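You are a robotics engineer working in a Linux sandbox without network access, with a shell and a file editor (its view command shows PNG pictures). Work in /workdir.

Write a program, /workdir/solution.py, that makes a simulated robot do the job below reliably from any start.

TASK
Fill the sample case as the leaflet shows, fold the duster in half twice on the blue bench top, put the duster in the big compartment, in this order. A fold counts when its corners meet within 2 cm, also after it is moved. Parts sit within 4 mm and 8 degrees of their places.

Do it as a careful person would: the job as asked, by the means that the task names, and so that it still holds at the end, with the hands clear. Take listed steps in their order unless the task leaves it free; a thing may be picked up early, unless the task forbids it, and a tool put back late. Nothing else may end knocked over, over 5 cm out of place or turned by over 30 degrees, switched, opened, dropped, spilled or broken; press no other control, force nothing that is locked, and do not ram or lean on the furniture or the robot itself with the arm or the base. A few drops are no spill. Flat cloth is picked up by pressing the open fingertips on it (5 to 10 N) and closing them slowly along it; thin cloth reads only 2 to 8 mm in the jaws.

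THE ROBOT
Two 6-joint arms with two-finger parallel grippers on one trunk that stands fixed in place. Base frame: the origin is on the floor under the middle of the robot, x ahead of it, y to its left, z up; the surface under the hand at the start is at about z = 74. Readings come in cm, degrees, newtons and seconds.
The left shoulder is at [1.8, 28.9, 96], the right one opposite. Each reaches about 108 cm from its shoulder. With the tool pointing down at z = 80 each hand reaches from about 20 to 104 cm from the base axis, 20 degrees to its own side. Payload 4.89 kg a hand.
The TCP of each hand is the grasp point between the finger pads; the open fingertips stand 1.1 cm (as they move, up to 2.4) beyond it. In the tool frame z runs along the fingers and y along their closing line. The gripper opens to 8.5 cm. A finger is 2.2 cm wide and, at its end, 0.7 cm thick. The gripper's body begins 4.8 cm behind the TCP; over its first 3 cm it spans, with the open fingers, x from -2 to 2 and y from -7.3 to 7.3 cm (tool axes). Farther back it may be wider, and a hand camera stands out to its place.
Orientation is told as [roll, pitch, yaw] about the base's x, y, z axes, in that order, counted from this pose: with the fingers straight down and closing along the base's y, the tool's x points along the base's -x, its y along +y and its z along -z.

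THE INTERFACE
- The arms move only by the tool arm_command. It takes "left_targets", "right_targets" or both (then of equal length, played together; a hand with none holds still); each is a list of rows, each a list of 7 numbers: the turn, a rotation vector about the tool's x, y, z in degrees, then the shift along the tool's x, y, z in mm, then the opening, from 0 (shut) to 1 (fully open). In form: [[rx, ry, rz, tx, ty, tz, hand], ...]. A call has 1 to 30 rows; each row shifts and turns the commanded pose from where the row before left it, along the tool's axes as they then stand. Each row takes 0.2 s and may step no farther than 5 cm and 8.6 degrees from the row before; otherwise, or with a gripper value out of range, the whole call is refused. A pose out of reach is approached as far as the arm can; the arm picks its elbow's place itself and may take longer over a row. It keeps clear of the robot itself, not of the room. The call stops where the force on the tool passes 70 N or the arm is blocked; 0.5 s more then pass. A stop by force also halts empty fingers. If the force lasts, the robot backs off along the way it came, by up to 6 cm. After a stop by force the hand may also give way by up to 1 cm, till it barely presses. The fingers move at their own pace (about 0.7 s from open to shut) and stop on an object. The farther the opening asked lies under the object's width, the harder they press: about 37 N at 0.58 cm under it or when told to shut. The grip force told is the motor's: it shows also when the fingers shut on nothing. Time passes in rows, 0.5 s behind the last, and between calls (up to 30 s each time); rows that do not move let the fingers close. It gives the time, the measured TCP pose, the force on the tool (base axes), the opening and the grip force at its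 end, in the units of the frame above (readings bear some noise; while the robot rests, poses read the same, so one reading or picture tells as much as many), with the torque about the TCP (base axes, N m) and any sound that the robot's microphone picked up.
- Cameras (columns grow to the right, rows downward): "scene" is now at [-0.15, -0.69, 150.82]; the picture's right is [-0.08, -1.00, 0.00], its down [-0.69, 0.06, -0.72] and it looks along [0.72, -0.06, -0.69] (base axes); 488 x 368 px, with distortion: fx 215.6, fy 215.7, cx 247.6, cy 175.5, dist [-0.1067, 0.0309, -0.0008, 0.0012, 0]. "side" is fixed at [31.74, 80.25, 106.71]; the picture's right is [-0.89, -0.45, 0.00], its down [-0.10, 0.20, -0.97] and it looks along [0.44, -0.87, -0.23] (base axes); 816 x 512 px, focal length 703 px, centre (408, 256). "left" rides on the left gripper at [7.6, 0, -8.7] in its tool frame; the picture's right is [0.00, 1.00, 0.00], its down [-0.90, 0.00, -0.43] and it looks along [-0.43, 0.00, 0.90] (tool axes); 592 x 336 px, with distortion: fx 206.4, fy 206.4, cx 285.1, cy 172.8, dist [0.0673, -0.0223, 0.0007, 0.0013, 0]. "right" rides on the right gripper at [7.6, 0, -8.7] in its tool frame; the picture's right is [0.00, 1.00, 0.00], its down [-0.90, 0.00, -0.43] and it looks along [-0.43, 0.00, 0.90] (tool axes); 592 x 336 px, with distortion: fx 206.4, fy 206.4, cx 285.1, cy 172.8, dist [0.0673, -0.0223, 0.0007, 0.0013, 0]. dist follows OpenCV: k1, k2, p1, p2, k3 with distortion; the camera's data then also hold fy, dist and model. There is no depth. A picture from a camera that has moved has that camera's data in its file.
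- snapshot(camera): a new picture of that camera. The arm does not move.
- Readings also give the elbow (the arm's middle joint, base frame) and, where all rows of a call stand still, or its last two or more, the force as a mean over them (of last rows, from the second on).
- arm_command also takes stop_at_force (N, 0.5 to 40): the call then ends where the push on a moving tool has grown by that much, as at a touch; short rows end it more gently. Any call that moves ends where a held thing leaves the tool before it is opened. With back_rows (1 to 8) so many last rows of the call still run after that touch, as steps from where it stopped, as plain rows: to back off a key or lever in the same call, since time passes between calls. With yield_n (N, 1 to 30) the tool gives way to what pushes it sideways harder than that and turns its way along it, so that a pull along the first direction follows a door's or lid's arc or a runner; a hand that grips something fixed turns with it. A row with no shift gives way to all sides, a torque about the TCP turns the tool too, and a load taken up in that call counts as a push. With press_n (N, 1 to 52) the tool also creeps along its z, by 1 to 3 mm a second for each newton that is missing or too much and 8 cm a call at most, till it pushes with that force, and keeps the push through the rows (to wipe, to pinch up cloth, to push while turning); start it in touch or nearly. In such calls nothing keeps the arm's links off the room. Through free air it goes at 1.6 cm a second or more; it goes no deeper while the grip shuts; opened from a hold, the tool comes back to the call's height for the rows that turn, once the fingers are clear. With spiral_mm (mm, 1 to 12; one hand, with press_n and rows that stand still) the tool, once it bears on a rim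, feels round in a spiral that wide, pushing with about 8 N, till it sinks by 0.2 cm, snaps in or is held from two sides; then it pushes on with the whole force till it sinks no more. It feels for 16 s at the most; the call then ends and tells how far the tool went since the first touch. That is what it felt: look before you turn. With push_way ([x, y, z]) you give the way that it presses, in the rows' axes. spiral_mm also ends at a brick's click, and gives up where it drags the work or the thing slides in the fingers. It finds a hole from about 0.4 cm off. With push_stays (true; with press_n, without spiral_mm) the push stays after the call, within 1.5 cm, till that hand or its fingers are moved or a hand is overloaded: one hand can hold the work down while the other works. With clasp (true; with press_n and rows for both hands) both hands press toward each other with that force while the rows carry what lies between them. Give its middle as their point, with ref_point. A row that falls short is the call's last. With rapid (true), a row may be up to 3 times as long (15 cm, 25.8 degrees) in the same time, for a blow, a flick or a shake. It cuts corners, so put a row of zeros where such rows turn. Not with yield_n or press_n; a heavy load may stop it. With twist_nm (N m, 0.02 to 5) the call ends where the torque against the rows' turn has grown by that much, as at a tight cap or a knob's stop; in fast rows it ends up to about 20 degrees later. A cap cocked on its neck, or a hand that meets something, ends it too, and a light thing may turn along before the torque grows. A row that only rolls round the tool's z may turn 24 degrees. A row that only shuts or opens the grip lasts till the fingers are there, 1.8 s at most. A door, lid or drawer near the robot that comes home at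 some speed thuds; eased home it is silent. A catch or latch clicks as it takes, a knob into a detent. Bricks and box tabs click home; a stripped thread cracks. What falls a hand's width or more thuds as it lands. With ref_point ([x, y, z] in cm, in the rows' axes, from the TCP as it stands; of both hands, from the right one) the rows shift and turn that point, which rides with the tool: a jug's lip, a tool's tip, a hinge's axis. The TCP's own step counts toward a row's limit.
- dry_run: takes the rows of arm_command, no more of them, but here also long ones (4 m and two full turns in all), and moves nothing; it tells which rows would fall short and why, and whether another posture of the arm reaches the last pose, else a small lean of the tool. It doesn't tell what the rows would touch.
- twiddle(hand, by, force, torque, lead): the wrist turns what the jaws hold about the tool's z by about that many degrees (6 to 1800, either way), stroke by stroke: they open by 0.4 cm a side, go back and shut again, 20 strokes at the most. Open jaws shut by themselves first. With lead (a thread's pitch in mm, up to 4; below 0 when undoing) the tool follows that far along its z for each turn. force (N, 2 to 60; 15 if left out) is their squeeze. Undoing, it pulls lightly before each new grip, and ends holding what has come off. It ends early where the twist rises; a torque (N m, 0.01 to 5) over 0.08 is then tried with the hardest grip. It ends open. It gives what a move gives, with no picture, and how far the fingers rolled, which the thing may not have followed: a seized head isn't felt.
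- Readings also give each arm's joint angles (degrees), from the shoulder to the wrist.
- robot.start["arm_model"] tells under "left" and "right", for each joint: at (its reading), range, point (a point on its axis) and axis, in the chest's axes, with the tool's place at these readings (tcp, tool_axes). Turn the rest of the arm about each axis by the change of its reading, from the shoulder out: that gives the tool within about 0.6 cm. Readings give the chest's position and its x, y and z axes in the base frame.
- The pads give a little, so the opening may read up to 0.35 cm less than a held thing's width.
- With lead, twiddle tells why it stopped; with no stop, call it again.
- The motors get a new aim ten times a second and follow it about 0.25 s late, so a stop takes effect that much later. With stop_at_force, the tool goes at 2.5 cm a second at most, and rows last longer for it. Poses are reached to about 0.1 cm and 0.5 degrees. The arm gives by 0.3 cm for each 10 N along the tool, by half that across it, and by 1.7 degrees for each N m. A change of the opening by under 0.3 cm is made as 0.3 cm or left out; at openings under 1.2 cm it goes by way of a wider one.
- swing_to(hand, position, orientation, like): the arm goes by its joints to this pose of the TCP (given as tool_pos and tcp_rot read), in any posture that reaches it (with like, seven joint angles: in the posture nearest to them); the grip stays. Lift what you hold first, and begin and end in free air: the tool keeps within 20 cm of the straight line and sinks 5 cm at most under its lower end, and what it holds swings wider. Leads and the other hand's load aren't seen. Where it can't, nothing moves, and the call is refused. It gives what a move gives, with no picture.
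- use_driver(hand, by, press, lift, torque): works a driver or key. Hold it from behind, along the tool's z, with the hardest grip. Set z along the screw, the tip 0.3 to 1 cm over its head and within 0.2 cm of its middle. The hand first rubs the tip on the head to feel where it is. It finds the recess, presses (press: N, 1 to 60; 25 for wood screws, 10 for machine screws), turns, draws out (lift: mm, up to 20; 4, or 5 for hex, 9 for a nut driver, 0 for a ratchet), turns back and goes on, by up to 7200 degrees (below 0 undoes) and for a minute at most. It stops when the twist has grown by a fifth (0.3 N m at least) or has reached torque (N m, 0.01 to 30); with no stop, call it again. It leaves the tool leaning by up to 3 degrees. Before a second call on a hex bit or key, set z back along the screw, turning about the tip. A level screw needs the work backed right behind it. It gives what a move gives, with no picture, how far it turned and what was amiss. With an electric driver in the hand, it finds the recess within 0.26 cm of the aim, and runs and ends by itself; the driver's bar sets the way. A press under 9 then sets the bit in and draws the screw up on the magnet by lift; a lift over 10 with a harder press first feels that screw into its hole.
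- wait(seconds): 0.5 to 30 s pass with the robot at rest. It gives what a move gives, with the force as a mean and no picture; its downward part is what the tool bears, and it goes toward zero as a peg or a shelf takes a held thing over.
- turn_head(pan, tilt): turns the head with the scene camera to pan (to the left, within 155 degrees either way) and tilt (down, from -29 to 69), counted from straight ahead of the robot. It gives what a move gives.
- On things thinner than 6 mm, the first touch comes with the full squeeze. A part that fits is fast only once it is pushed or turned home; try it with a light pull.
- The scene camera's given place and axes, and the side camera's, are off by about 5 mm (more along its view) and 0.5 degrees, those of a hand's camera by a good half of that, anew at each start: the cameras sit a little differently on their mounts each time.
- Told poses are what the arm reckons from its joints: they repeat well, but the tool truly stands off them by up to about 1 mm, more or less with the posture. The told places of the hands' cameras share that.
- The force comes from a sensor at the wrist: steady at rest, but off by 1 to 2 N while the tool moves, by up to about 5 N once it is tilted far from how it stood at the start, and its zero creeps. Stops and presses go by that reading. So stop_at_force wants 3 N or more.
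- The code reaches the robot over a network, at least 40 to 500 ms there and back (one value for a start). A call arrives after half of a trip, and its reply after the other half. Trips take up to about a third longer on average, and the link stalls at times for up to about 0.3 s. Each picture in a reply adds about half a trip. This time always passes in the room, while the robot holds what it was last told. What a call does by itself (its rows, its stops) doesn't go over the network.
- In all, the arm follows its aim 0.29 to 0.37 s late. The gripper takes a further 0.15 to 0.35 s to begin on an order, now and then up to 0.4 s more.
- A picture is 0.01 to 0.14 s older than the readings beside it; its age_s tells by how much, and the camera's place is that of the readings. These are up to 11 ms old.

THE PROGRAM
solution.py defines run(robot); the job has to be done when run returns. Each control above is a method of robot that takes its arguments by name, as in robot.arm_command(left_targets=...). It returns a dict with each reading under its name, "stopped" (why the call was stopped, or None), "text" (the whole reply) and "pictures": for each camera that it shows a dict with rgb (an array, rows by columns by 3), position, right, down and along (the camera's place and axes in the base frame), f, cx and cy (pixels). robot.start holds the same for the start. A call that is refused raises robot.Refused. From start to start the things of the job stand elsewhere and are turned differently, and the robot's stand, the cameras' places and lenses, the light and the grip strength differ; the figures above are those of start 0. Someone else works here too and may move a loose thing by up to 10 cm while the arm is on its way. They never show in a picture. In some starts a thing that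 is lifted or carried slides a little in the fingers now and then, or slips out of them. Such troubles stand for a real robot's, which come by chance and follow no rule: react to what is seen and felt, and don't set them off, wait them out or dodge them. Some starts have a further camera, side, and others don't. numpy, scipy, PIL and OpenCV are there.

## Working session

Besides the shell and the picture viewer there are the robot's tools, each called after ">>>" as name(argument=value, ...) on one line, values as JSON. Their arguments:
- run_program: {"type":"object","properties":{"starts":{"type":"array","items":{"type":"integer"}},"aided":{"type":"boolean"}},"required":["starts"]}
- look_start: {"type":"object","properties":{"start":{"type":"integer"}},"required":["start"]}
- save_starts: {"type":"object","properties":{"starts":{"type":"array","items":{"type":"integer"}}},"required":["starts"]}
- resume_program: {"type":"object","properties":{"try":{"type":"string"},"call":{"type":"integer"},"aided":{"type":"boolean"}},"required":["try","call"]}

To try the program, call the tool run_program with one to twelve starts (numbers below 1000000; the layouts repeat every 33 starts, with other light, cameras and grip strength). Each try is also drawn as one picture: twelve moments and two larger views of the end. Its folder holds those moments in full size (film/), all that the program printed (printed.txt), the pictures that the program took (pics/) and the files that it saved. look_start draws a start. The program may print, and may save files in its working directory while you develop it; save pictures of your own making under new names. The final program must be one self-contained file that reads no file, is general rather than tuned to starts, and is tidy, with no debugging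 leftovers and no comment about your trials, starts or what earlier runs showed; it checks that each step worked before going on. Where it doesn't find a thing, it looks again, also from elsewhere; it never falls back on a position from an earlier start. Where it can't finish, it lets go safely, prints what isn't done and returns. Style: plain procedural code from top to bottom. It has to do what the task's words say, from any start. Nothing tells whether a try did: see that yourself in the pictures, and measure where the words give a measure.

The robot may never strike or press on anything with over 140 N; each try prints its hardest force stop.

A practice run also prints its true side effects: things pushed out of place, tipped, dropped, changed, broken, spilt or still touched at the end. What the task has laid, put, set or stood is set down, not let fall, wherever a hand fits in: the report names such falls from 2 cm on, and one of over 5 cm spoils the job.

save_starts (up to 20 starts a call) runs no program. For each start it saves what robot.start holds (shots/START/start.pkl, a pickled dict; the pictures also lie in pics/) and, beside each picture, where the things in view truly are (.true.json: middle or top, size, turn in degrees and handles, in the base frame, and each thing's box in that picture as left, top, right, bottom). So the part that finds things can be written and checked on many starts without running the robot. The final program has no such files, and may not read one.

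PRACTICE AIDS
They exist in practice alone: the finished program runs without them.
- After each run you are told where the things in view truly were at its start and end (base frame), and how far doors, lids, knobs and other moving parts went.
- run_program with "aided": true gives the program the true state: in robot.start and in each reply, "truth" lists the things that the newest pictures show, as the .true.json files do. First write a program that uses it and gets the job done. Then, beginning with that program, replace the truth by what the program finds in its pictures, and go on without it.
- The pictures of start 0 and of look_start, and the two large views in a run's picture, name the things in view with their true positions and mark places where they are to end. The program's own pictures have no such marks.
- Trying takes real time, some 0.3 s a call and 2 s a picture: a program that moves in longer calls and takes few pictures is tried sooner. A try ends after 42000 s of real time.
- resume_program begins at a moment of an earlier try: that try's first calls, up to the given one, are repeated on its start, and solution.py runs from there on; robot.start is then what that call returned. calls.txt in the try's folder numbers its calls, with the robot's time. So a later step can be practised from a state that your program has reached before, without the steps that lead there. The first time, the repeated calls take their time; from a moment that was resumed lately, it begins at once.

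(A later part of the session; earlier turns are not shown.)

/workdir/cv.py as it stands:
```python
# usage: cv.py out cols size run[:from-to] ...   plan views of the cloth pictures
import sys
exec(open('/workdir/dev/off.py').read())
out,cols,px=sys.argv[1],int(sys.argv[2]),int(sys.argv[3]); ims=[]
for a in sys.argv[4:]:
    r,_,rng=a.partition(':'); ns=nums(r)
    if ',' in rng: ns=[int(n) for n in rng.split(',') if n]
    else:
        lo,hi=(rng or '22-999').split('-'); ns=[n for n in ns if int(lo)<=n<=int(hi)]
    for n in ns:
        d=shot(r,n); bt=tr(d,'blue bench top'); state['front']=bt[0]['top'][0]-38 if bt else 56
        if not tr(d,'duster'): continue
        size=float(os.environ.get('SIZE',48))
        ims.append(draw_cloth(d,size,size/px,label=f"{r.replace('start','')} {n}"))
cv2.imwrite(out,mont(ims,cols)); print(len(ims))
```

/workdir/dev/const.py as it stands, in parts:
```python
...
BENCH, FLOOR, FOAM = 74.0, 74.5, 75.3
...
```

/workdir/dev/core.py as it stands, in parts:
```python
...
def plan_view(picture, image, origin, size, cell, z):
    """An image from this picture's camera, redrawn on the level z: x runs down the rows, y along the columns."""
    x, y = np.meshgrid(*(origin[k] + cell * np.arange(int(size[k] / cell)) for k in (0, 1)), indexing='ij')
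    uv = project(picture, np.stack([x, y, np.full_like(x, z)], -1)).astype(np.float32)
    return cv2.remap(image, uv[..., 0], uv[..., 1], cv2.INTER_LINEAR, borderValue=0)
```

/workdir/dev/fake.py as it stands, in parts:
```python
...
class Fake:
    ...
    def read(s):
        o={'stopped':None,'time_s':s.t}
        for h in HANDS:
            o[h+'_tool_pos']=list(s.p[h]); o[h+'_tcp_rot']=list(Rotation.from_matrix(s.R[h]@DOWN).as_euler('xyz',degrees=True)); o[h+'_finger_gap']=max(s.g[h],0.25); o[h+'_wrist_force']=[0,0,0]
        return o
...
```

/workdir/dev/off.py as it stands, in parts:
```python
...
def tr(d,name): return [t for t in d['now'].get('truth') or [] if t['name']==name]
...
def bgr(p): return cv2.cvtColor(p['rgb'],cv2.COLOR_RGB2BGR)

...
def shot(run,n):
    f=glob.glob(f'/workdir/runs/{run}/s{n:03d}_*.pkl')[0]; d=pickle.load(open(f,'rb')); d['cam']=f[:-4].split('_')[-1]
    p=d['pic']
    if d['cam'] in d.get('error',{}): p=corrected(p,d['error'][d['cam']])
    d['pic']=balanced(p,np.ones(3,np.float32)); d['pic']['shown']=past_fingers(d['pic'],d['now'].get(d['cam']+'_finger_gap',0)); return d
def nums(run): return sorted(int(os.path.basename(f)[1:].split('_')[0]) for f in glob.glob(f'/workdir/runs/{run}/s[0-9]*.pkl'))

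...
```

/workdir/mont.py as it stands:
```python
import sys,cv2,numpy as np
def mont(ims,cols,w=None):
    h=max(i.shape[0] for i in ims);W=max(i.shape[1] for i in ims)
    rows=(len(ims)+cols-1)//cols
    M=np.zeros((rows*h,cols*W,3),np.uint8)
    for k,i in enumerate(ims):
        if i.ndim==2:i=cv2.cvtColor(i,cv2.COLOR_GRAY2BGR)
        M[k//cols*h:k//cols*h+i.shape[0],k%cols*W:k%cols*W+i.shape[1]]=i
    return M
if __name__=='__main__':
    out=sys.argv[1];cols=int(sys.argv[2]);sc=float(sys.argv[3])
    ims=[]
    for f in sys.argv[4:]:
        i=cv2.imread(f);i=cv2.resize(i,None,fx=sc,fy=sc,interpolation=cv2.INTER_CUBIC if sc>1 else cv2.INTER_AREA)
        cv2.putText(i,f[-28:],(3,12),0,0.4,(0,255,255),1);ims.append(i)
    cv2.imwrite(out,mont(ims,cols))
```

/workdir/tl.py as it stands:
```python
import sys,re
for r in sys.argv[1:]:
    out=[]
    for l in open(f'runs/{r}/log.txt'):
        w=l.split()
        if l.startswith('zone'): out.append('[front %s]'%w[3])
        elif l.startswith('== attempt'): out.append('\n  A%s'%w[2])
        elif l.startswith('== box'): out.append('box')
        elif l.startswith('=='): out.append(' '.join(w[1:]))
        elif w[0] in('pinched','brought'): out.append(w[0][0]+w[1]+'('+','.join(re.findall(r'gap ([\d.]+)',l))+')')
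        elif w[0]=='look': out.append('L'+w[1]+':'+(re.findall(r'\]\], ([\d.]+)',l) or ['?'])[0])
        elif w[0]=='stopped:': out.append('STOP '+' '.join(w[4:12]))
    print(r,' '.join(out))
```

View /workdir/tmp/a.png

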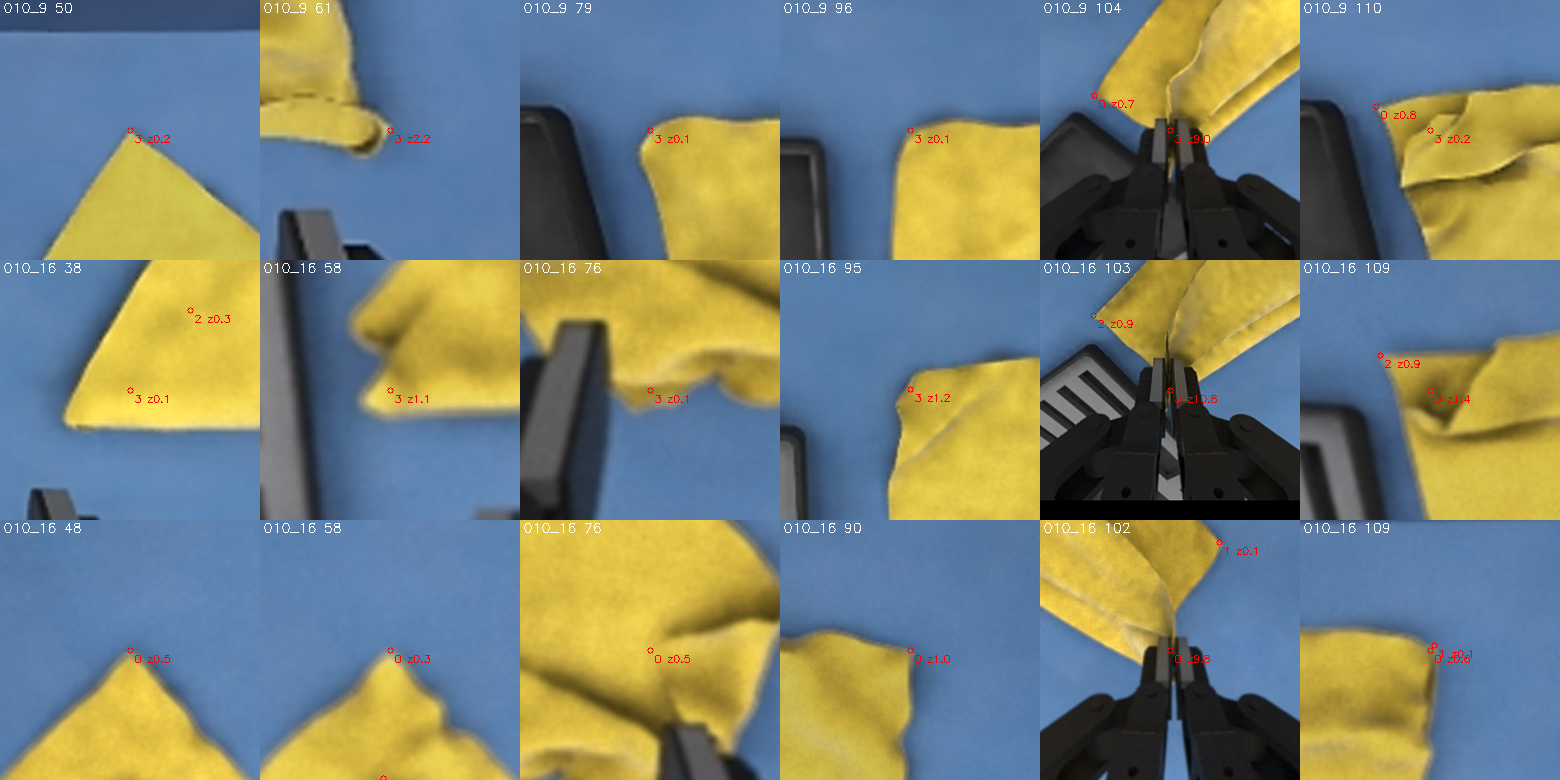

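```bash
cd /workdir; python3 tl.py 010_start{10,17,18,20,25} | sed -e 's/b#[0-9]*([0-9.,]*) //g'; python3 cv.py tmp/a.png 9 200 010_start2:23-160 010_start4:30-99 010_start6:23-160 010_start8:23-70 010_start18:23-160 010_start20:21-160
```

```text
010_start10 [front 63.0] L#22:0.27 
  A0 p#25(0.24) draw_out True L#32:0.35 
  A1 p#35(0.28) L#40:0.4 p#43(0.2) L#50:0.53 p#53(0.28) spread True L#61:0.4 
  A2 p#64(0.28) draw_out True L#71:0.47 
  A3 p#74(0.28) draw_out True L#81:0.44 
  A4 p#84(0.28) draw_out True L#91:0.29 
  A5 p#94(0.52) draw_out True L#101:0.22 
  A6 p#104(0.6) draw_out True L#111:0.3 
  A7 p#114(0.24) draw_out True L#121:0.24 
  A8 p#124(0.44) L#129:0.2 spread False
010_start17 [front 63.0] L#22:0.21 
  A0 p#25(0.16) draw_out True L#32:0.3 
  A1 p#35(0.81) draw_out True L#42:0.22 
  A2 p#45(0.57) L#50:0.26 p#53(0.16) L#60:0.4 p#63(0.21) spread True L#71:0.6 
  A3 p#74(0.57) L#79:0.35 p#82(0.83) L#89:0.45 p#92(2.68) spread False L#101:0.41 
  A4 p#104(0.36) L#109:0.43 p#112(0.52) L#119:0.53 p#122(0.0) spread False L#129:0.56 
  A5 p#132(0.23) draw_out True L#139:0.35 
  A6 p#142(0.23) draw_out True L#149:0.22 
  A7 p#152(0.31) draw_out True L#159:0.32 
  A8 p#162(0.68) draw_out True
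010_start18 [front 58.25] L#22:0.21 
  A0 p#25(0.6) STOP 2 (left hand): the held thing left the draw_out False L#30:0.23 
  A1 p#33(0.76) L#38:0.24 p#41(0.0) spread False L#47:0.27 
  A2 p#50(0.0) draw_out False L#54:0.29 
  A3 p#57(0.0) draw_out False L#61:0.3 
  A4 p#64(0.16) L#69:0.25 p#72(0.0) spread False L#78:0.24 
  A5 p#81(1.04) L#86:0.38 p#89(0.32) L#96:0.41 p#99(0.2) spread True L#107:0.44 
  A6 p#110(0.72) L#115:0.37 p#118(0.52) L#125:0.37 p#128(0.52) spread True L#136:0.32 
  A7 p#139(0.64) draw_out True L#146:0.27 
  A8 p#149(0.68) L#154:0.31 p#157(0.68) L#164:0.2 p#167(0.0) spread False
010_start20 [front 58.0] L#20:0.21 
  A0 p#23(0.24) draw_out True L#30:0.35 
  A1 p#34(1.08) draw_out True L#42:0.28 
  A2 p#46(0.59) draw_out True L#54:0.31 
  A3 p#57(0.24) draw_out True L#64:0.36 
  A4 p#68(0.32) draw_out True L#76:0.33 
  A5 p#79(0.32) L#84:0.29 p#87(0.24) L#94:0.48 p#97(0.32) spread True L#105:0.47 
  A6 p#108(0.24) L#113:0.39 p#116(0.35) L#123:0.54 p#126(0.28) spread True L#134:0.63 
  A7 p#137(0.28) L#142:0.32 p#145(0.35) L#152:0.43 p#155(0.32) spread True L#163:0.49 
  A8 p#166(0.03) draw_out False
010_start25 [front 63.0] L#22:0.2 
  A0 p#25(0.4) draw_out True L#32:0.31 
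  A1 p#35(0.36) draw_out True L#42:0.32 
  A2 p#45(0.36) L#50:0.25 spread False L#55:0.26 
  A3 p#58(0.24) draw_out True L#65:0.4 
  A4 p#68(0.4) draw_out True L#75:0.34 
  A5 p#78(0.32) draw_out True L#85:0.29 
  A6 p#88(0.4) draw_out True L#95:0.37 
  A7 p#98(0.29) draw_out True L#105:0.24 
  A8 p#108(0.12) STOP 12 (left hand): the held thing left the draw_out False
68
```

View /workdir/tmp/a.png

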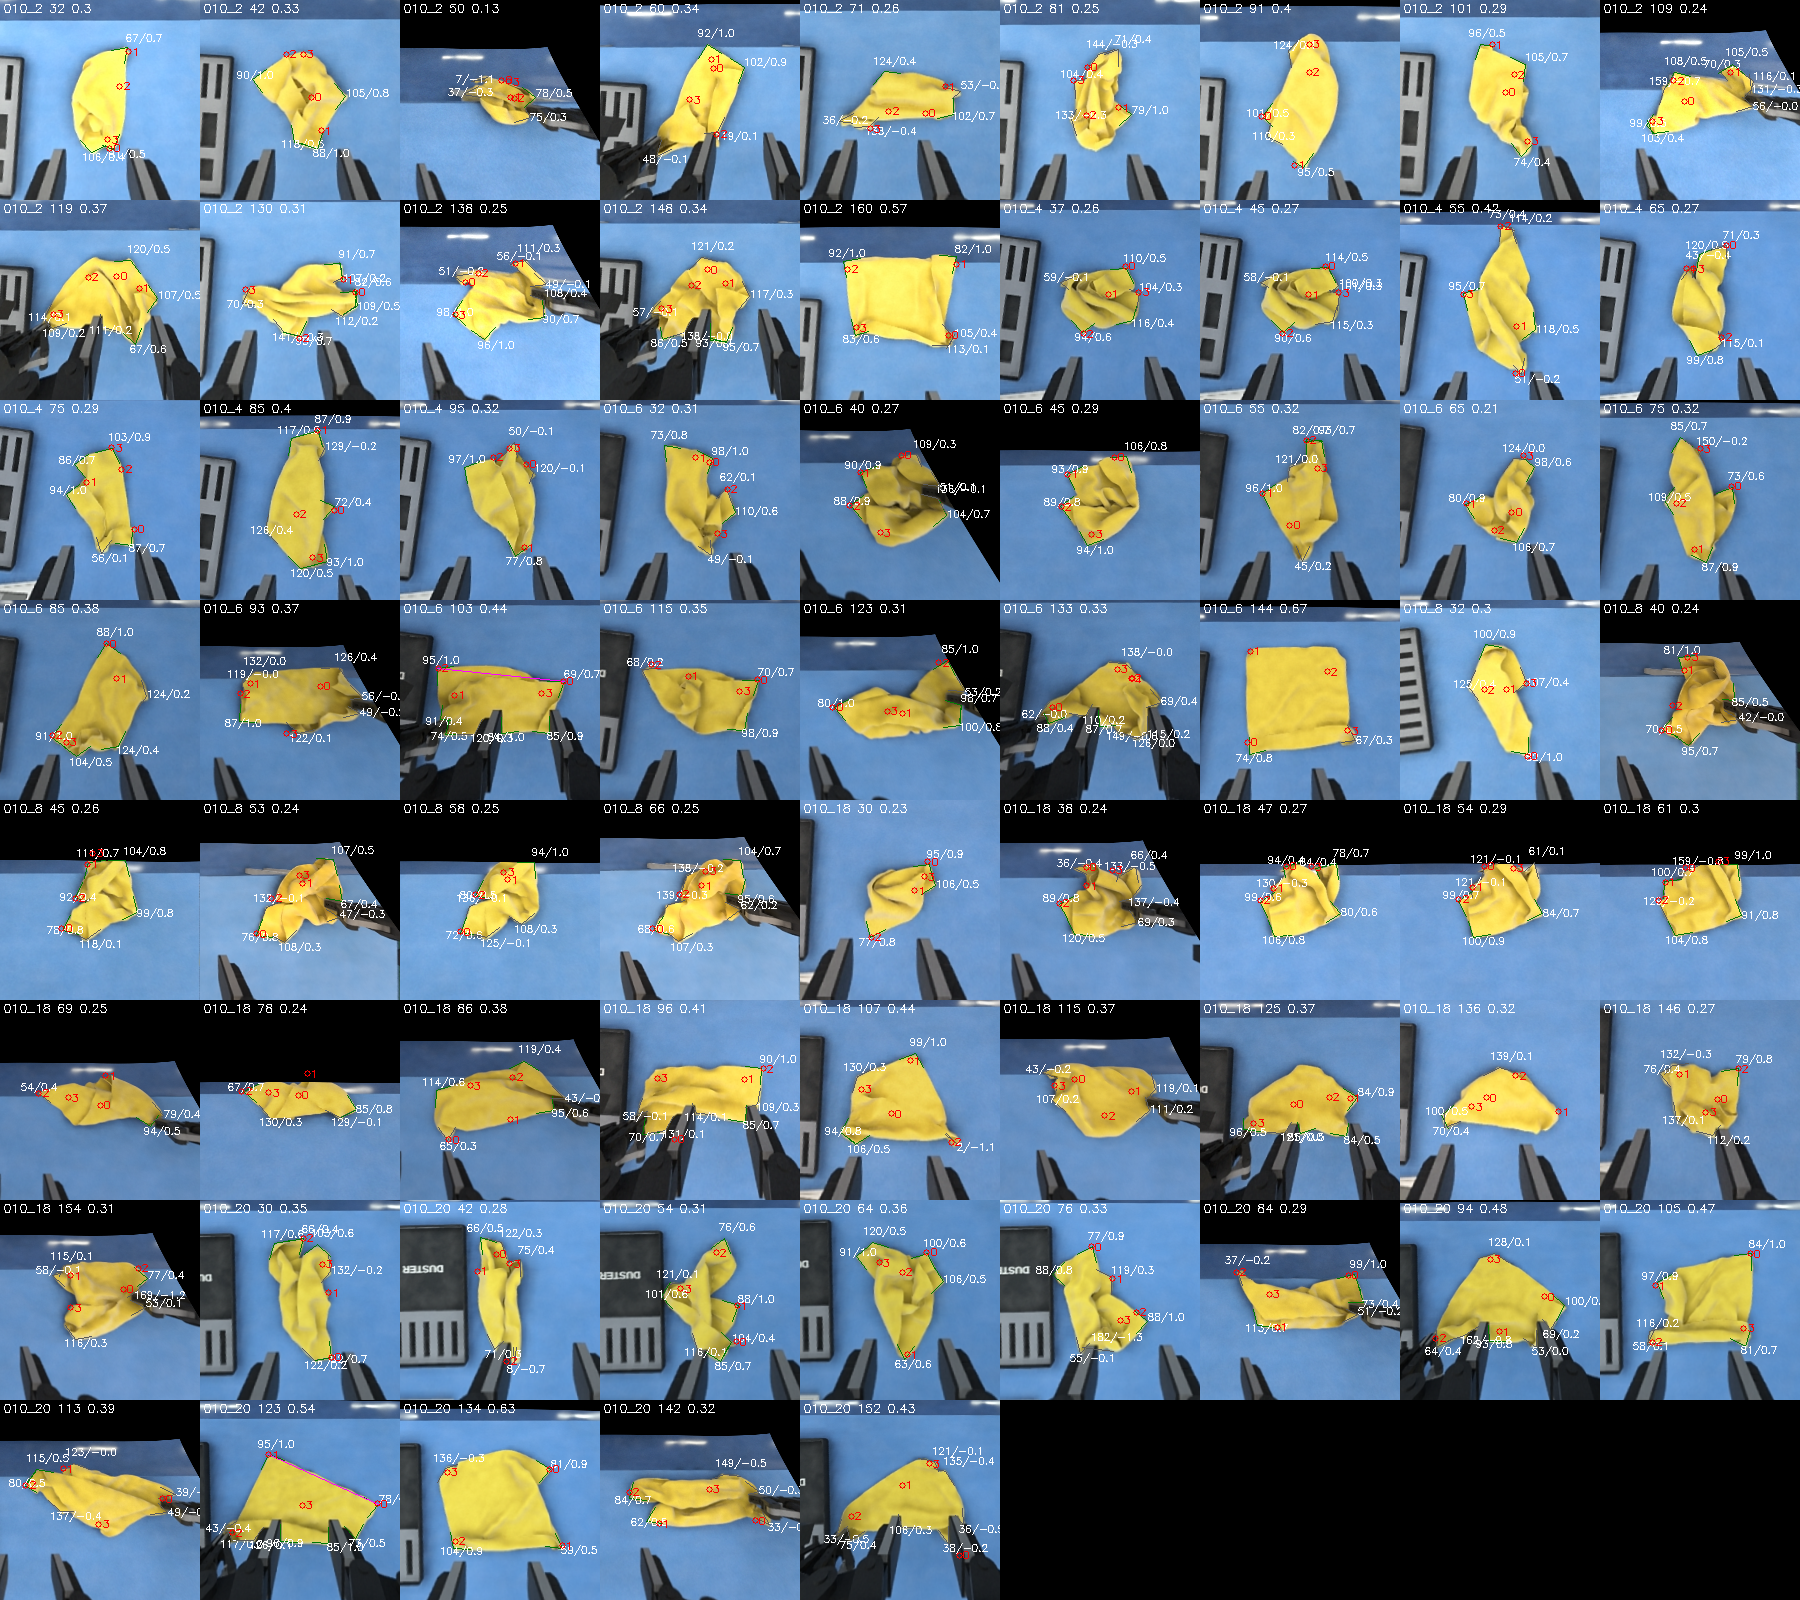

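```bash
cd /workdir; python3 - <<'E'
exec(open('/workdir/dev/off.py').read())
st=pickle.load(open('shots/0/start.pkl','rb'))
print([(j['at'],j['range']) for j in st['arm_model']['left']['joints']] if 'joints' in st['arm_model']['left'] else st['arm_model']['left'])
ims=[]
for s in (2,4,6,7,8,9,10,16,17,18,20,25):
    r=f'010_start{s}'; n=[n for n in nums(r) if n<=20][-1]
    if s in(16,20): n=[n for n in nums(r) if n<=18][-1]
    d=shot(r,n); p=d['pic']
    if s==2: print(tr(d,'blue bench top'))
    L=plan_view(p,p['colours'],(50,p['position'][1]-20),(20,40),0.05,BENCH)
    prof=np.median(L[...,2],1); g=prof[8:]-prof[:-8]; k=g.argmax()
    print(s,n,round(50+0.05*(k+4),2),round(float(g[k])),np.round(prof[k-20:k+30:4]))
    ims.append(cv2.resize(bgr(p),None,fx=.5,fy=.5))
cv2.imwrite('tmp/a.png',mont(ims,4))
E
```

```text
{'at': [17.66, 9.81, 0.0, 93.9, 103.77, 89.99, 17.66], 'range': [[-170.0, 170.0], [-95.0, 112.0], [0.0, 0.0], [2.0, 164.0], [-66.0, 273.0], [-170.0, 170.0], [-175.0, 175.0]], 'point': [[6.0, 42.0, 0.0], [1.81, 28.85, 0.0], [1.81, 28.85, 0.0], [12.69, 39.14, 41.88], [48.98, 27.58, 32.59], [45.12, 15.48, 32.59], [54.66, 12.44, 22.6]], 'axis': [[0.0, 0.0, -1.0], [0.3034, 0.9529, 0.0], [0.0, 0.0, 0.0], [0.3034, 0.9529, 0.0], [-0.3034, -0.9529, 0.0], [0.9529, -0.3034, 0.001], [-0.0009, 0.0004, 1.0]], 'slides': [False, False, False, False, False, False, False], 'tcp': [54.67, 12.43, 8.39], 'tool_axes': [[-1.0, 0.0001, -0.0009], [0.0001, 1.0, -0.0004], [0.0009, -0.0004, -1.0]]}
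[{'name': 'blue bench top', 'top': [99.0, 0.0, 74.0], 'size': [134.0, 66.0], 'yaw': -90.0}]
2 20 63.1 66 [125. 125. 125. 133. 140. 142. 181. 208. 209. 210. 210. 210. 210.]
4 20 58.05 67 [121. 122. 123. 124. 124. 133. 169. 200. 202. 203. 204. 204. 204.]
6 20 58.0 69 [115. 117. 118. 120. 122. 127. 149. 196. 202. 202. 203. 203. 203.]
7 20 57.95 60 [117. 116. 118. 118. 120. 130. 157. 189. 200. 200. 200. 201. 201.]
8 20 58.05 64 [126. 127. 128. 129. 131. 139. 174. 203. 207. 208. 209. 210. 211.]
9 20 58.05 67 [124. 125. 126. 127. 128. 137. 177. 204. 207. 207. 208. 207. 207.]
10 20 62.95 58 [126. 125. 125. 130. 138. 145. 173. 204. 210. 210. 211. 211. 211.]
16 18 58.05 60 [118. 118. 118. 120. 122. 132. 162. 192. 201. 201. 201. 201. 201.]
17 20 63.0 56 [126. 126. 125. 127. 131. 138. 165. 194. 205. 207. 207. 208. 208.]
18 20 58.1 66 [120. 119. 121. 124. 124. 130. 159. 196. 199. 199. 200. 200. 200.]
20 18 58.05 69 [128. 127. 127. 126. 127. 133. 162. 201. 206. 208. 209. 209. 210.]
25 20 63.0 73 [120. 120. 120. 126. 130. 134. 179. 207. 207. 207. 207. 207. 207.]
```

View /workdir/tmp/a.png

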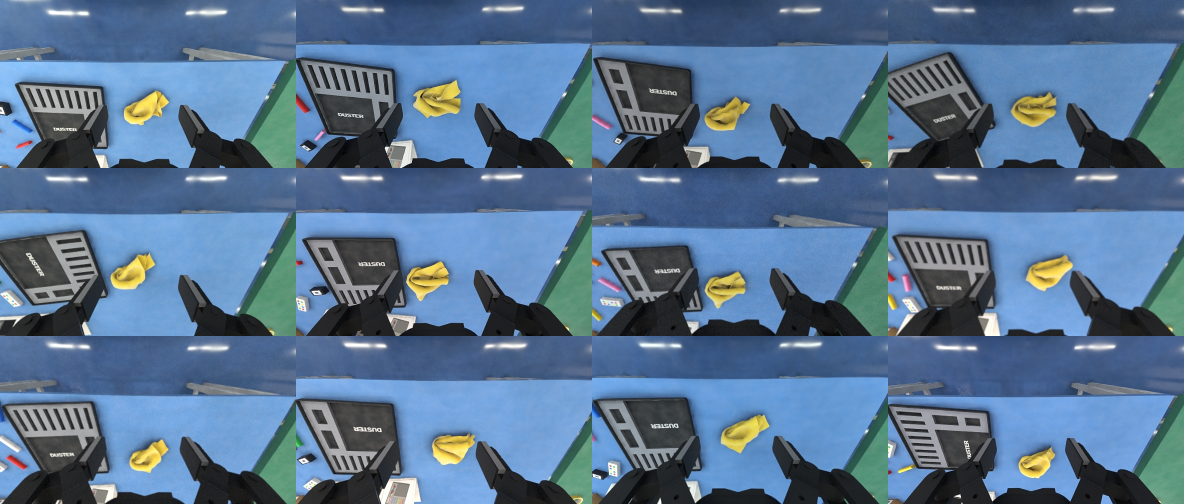

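```bash
cd /workdir; ls; ls dev runs; cat b.sh; cat dev/const.py; cat dev/core.py
```

```text
__pycache__
b.sh
cv.py
cz.py
dev
mont.py
pics
raw.py
runs
shots
solution.py
start0
summ.py
tl.py
tmp
vw.py
dev:
base0.py
cl0.py
cloth.py
clsee.py
const.py
core.py
dbg.py
e1.py
e2.py
e3.py
e4.py
e5.py
fake.py
lay.py
m1.py
m2.py
off.py
p1.py
parts.py
see.py
t1.py
t10.py
t11.py
t12.py
t13.py
t14.py
t2.py
t3.py
t4.py
t5.py
t6.py
t7.py
t8.py
t9.py
t_kin.py

runs:
003_start0
004_start0
004_start1
004_start3
004_start4
005_start1
005_start12
005_start13
005_start4
005_start5
005_start9
006_start16
006_start18
006_start20
006_start7
007_start12
007_start18
007_start20
007_start21
007_start3
007_start4
007_start5
007_start7
008_start0
008_start1
008_start16
008_start17
008_start2
008_start20
008_start22
008_start4
008_start5
008_start6
008_start7
008_start8
009_start15
009_start17
009_start22
009_start24
009_start25
009_start26
009_start3
009_start7
010_start10
010_start16
010_start17
010_start18
010_start2
010_start20
010_start25
010_start4
010_start6
010_start7
010_start8
010_start9
#!/bin/bash
cd /workdir; cat dev/const.py dev/core.py dev/see.py dev/parts.py $(for f in "${@:1:$#-1}"; do echo dev/$f.py; done) dev/dbg.py dev/${@: -1}.py > solution.py; python3 -m py_compile solution.py && date
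import cv2
import numpy as np
from scipy.spatial.transform import Rotation

# Lengths are in cm and angles in degrees, all in the base frame.
HANDS = ('left', 'right')
SIDE = {'left': 1.0, 'right': -1.0}
OTHER = {'left': 'right', 'right': 'left'}
DOWN = np.diag([-1.0, 1.0, -1.0])
JAWS = 8.5
CAMERA = np.array([7.6, 0.0, -8.7])

# The heights of the bench top, of the pockets' floor and of the foam.
BENCH, FLOOR, FOAM = 74.0, 74.5, 75.3
# The heights of a held part's underside on its way and over its pocket.
CARRY, HOVER = 78.5, 77.4
# The parts in the leaflet's order: their width, length and height, and the middle of their pockets in the case's frame.
STICKS = ('red', 'orange', 'yellow', 'green', 'blue', 'purple', 'pink', 'white')
PARTS = STICKS + ('battery pack', 'remote')
SIZE = {**{name: (1.2, 8.0, 1.5) for name in STICKS}, 'battery pack': (3.0, 5.0, 2.2), 'remote': (3.4, 8.0, 1.7)}
PLACE = {**{name: (3.272 * (k - 3.5), 10.4) for k, name in enumerate(STICKS)},
         'battery pack': (9.93, -10.35), 'remote': (9.93, -1.12), 'duster': (-4.0, -6.0)}
PLAY = 0.15
DOME = 0.25
ON_ITS_SIDE = 1.32
DIP = 9.0
# Half sizes of the case, of its big compartment and of the battery's label.
CASE = np.array([14.5, 16.5])
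COMPARTMENT = np.array([9.78, 9.8])
LABEL = np.array([1.75, 1.15])
# The duster's side, the spacing of its outline's points, and how much of it a pinch gathers.
DUSTER = 30.0
STRIDE = 0.2
BITE = 3.6
# Each thing's colour in full light, in a picture that is balanced on the bench top.
COLOUR = {'red': (262, 69, 62), 'orange': (290, 170, 66), 'yellow': (284, 264, 82), 'green': (74, 220, 110),
          'blue': (69, 152, 275), 'purple': (183, 102, 252), 'pink': (292, 194, 254), 'white': (283, 285, 287),
          'bench': (100, 147, 200)}

state = {}


# ---------------------------------------------------------------- geometry

def unit(v):
    v = np.asarray(v, float)
    return v / max(np.linalg.norm(v), 1e-9)


def heading(degrees):
    return np.array([np.cos(np.radians(degrees)), np.sin(np.radians(degrees))])


def bearing(v):
    return float(np.degrees(np.arctan2(v[1], v[0])))


def across(v):
    return np.array([-v[1], v[0]])


def wrap(angle, period=360.0):
    return (angle + period / 2) % period - period / 2


def pose(xy, z, yaw=0.0, lean=(0.0, 0.0)):
    """A tool pose: x, y, z, yaw, and the degrees by which the fingers lean toward +x and +y."""
    return np.array([xy[0], xy[1], z, yaw, lean[0], lean[1]], float)


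def axes(q):
    lean = Rotation.from_rotvec([q[5], -q[4], 0.0], degrees=True)
    return (lean * Rotation.from_euler('z', q[3], degrees=True)).as_matrix() @ DOWN


def shoulder(hand):
    return np.array([6.0, 42.0 * SIDE[hand], 96.0])


def posture(hand, q):
    """The arm's span from shoulder to wrist, the bearing of its plane, and its last two joint angles."""
    R = axes(q)
    wrist = q[:3] - 24.2 * R[:, 2] - shoulder(hand)
    offset = -13.4 * SIDE[hand]
    plane = bearing(wrist) - np.degrees(np.arcsin(np.clip(offset / np.hypot(*wrist[:2]), -1, 1)))
    normal = np.append(across(heading(plane)), 0.0)
    link = unit(np.cross(R[:, 2], normal))
    span = np.linalg.norm(wrist - 10.0 * link - offset * normal)
    bend = np.degrees(np.arccos(np.clip(R[:, 2] @ normal, -1, 1)))
    roll = np.degrees(np.arctan2(R[:, 1] @ link, -R[:, 0] @ link))
    return span, plane, bend, roll


def reachable(hand, q, span=80.6):
    got, _, bend, roll = posture(hand, q)
    return 25.0 < got < span and 20.0 < bend < 160.0 and abs(roll) < 160.0


def unwound(hand, q):
    """The same pose with its yaw counted so that the wrist gets there without meeting its stop."""
    q = q.copy()
    _, plane, _, roll = posture(hand, q)
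    q[3] = plane - roll + wrap(q[3] - plane + roll)
    return q


# ---------------------------------------------------------------- moving

def call(name, **arguments):
    reply = getattr(state['robot'], name)(**arguments)
    state['now'] = {**state['now'], **reply}
    return reply


def where(hand):
    now = state['now']
    R = Rotation.from_euler('xyz', now[hand + '_tcp_rot'], degrees=True).as_matrix() @ DOWN
    lean = unit(R[:2, 2]) * np.degrees(np.arccos(np.clip(-R[2, 2], -1, 1)))
    upright = axes(pose((0, 0), 0, 0, lean)) @ DOWN
    yaw = bearing(-(upright.T @ R)[:, 0])
    position = now[hand + '_tool_pos']
    return unwound(hand, pose(position[:2], position[2], yaw, lean))


def gap(hand):
    return state['now'][hand + '_finger_gap']


def row(a, b, opening):
    Ra = axes(a)
    turn = Rotation.from_matrix(Ra.T @ axes(b)).as_rotvec(degrees=True)
    return [float(v) for v in (*turn, *(Ra.T @ (b[:3] - a[:3]) * 10), np.clip(opening / JAWS, 0, 1))]


def move(paths, opening=None, step=4.8, **options):
    """Takes each hand of paths through its list of poses, the hands in step. Returns why it stopped, if it did."""
    if opening is not None:
        state['opening'].update({hand: opening for hand in paths})
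    last = {hand: where(hand) for hand in paths}
    rows = {hand: [] for hand in paths}
    for goals in zip(*paths.values()):
        goals = {hand: unwound(hand, q) for hand, q in zip(paths, goals)}
        count = 1
        for hand, q in goals.items():
            change = q - last[hand]
            turn = np.hypot(change[3], np.linalg.norm(change[4:])) + 0.25 * np.linalg.norm(change[4:])
            count = max(count, int(np.ceil(max(np.linalg.norm(change[:3]) / step, turn / 8.2))))
        for hand, q in goals.items():
            way = np.linspace(last[hand], q, count + 1)
            rows[hand] += [row(a, b, state['opening'][hand]) for a, b in zip(way, way[1:])]
        last = goals
    for first in range(0, len(next(iter(rows.values()))), 30):
        reply = call('arm_command', **{hand + '_targets': rows[hand][first:first + 30] for hand in rows}, **options)
        if reply['stopped']:
            return reply['stopped']
    return None


def go(hand, *path, **options):
    return move({hand: path}, **options)


def jaws(hands, *openings, **options):
    """Works the fingers through these openings while the hands stay."""
    for hand in hands:
        state['opening'][hand] = openings[-1]
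    rows = [[0.0] * 6 + [float(np.clip(o / JAWS, 0, 1))] for o in openings]
    return call('arm_command', **{hand + '_targets': rows for hand in hands}, **options)['stopped']


def shifted(q, dx=0.0, dy=0.0, dz=0.0):
    return q + [dx, dy, dz, 0, 0, 0]


def drawn_back(q, distance):
    return shifted(q, *(-distance * axes(q)[:, 2]))


def at_height(q, z):
    return pose(q, z, q[3], q[4:])


def leaning(hand, xy, z, yaw, least=0.0):
    """The pose at this place that leans outward just as far as the arm's reach asks."""
    outward = unit(np.asarray(xy[:2]) - shoulder(hand)[:2])
    for lean in np.arange(least, 56.0, 2.5):
        q = pose(xy, z, yaw, outward * lean)
        if reachable(hand, q):
            break
    return q


def finger_length(opening):
    """How far the fingertips stand beyond the TCP."""
    return np.sqrt(5.715 ** 2 - (opening / 2 - 0.6) ** 2) - 3.285


def tips_at(xy, z, yaw, opening, pitch=0.0, roll=0.0):
    """The pose with the fingertips' middle over xy and their lowest corner at z."""
    q = pose(xy, z, yaw, heading(yaw) * pitch + heading(yaw + 90) * roll)
    R = axes(q)
    q[:3] -= finger_length(opening) * R[:, 2]
    q[2] += 1.1 * abs(R[2, 0]) + (opening / 2 + 0.7) * abs(R[2, 1])
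    return q


def viewing(hand, target, yaw, distance, aside=0.0):
    """A pose from which the hand's camera sees the target clear of the fingers, or None."""
    for pitch in range(0, 46, 5):
        q = pose(target, target[2], yaw, heading(yaw) * pitch)
        q[:3] -= axes(q) @ (CAMERA + distance * unit([-0.18, 0, 1]) + [0, aside, 0])
        if reachable(hand, q) and q[2] > 82 and (q[:3] + axes(q) @ CAMERA)[0] < 100:
            return q
    return None


def travel(hand, *path, **options):
    """Takes an empty hand along a path, first up and clear of the things on the bench."""
    q = where(hand)
    return go(hand, *([at_height(q, 85)] if q[2] < 84 else []), *path, **options)


def park(hand):
    rest = pose((52, 57 * SIDE[hand]), 100)
    if np.linalg.norm(where(hand)[:3] - rest[:3]) > 1:
        travel(hand, at_height(where(hand), max(where(hand)[2], 90)), rest)


# ---------------------------------------------------------------- seeing

def project(picture, points):
    """Pixels of points in a picture; far outside it for points that the camera does not face."""
    rel = np.asarray(points, float) - picture['position']
    depth = rel @ picture['along']
    x, y = (rel @ picture[k] / np.maximum(depth, 1e-3) for k in ('right', 'down'))
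    r2 = x * x + y * y
    k1, k2, p1, p2, k3 = picture.get('dist', (0, 0, 0, 0, 0))
    radial = 1 + r2 * (k1 + r2 * (k2 + r2 * k3))
    u = (x * radial + 2 * p1 * x * y + p2 * (r2 + 2 * x * x)) * picture['f'] + picture['cx']
    v = (y * radial + 2 * p2 * x * y + p1 * (r2 + 2 * y * y)) * picture.get('fy', picture['f']) + picture['cy']
    return np.where(((depth > 0.5) & (r2 < 3.2))[..., None], np.stack([u, v], -1), -1e4)


def unproject(picture, pixels, z):
    """Where the rays through these pixels meet the level z."""
    K = np.array([[picture['f'], 0, picture['cx']], [0, picture.get('fy', picture['f']), picture['cy']], [0, 0, 1.0]])
    flat = cv2.undistortPointsIter(np.asarray(pixels, float).reshape(-1, 1, 2), K,
                                   np.asarray(picture.get('dist', np.zeros(5)), float), None, None,
                                   (cv2.TERM_CRITERIA_COUNT, 20, 0)).reshape(-1, 2)
    rays = flat[:, :1] * picture['right'] + flat[:, 1:] * picture['down'] + picture['along']
    return (picture['position'] + rays * ((z - picture['position'][2]) / np.minimum(rays[:, 2:], -1e-3)))[:, :2]


def plan_view(picture, image, origin, size, cell, z):
    """An image from this picture's camera, redrawn on the level z: x runs down the rows, y along the columns."""
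    x, y = np.meshgrid(*(origin[k] + cell * np.arange(int(size[k] / cell)) for k in (0, 1)), indexing='ij')
    uv = project(picture, np.stack([x, y, np.full_like(x, z)], -1)).astype(np.float32)
    return cv2.remap(image, uv[..., 0], uv[..., 1], cv2.INTER_LINEAR, borderValue=0)
```

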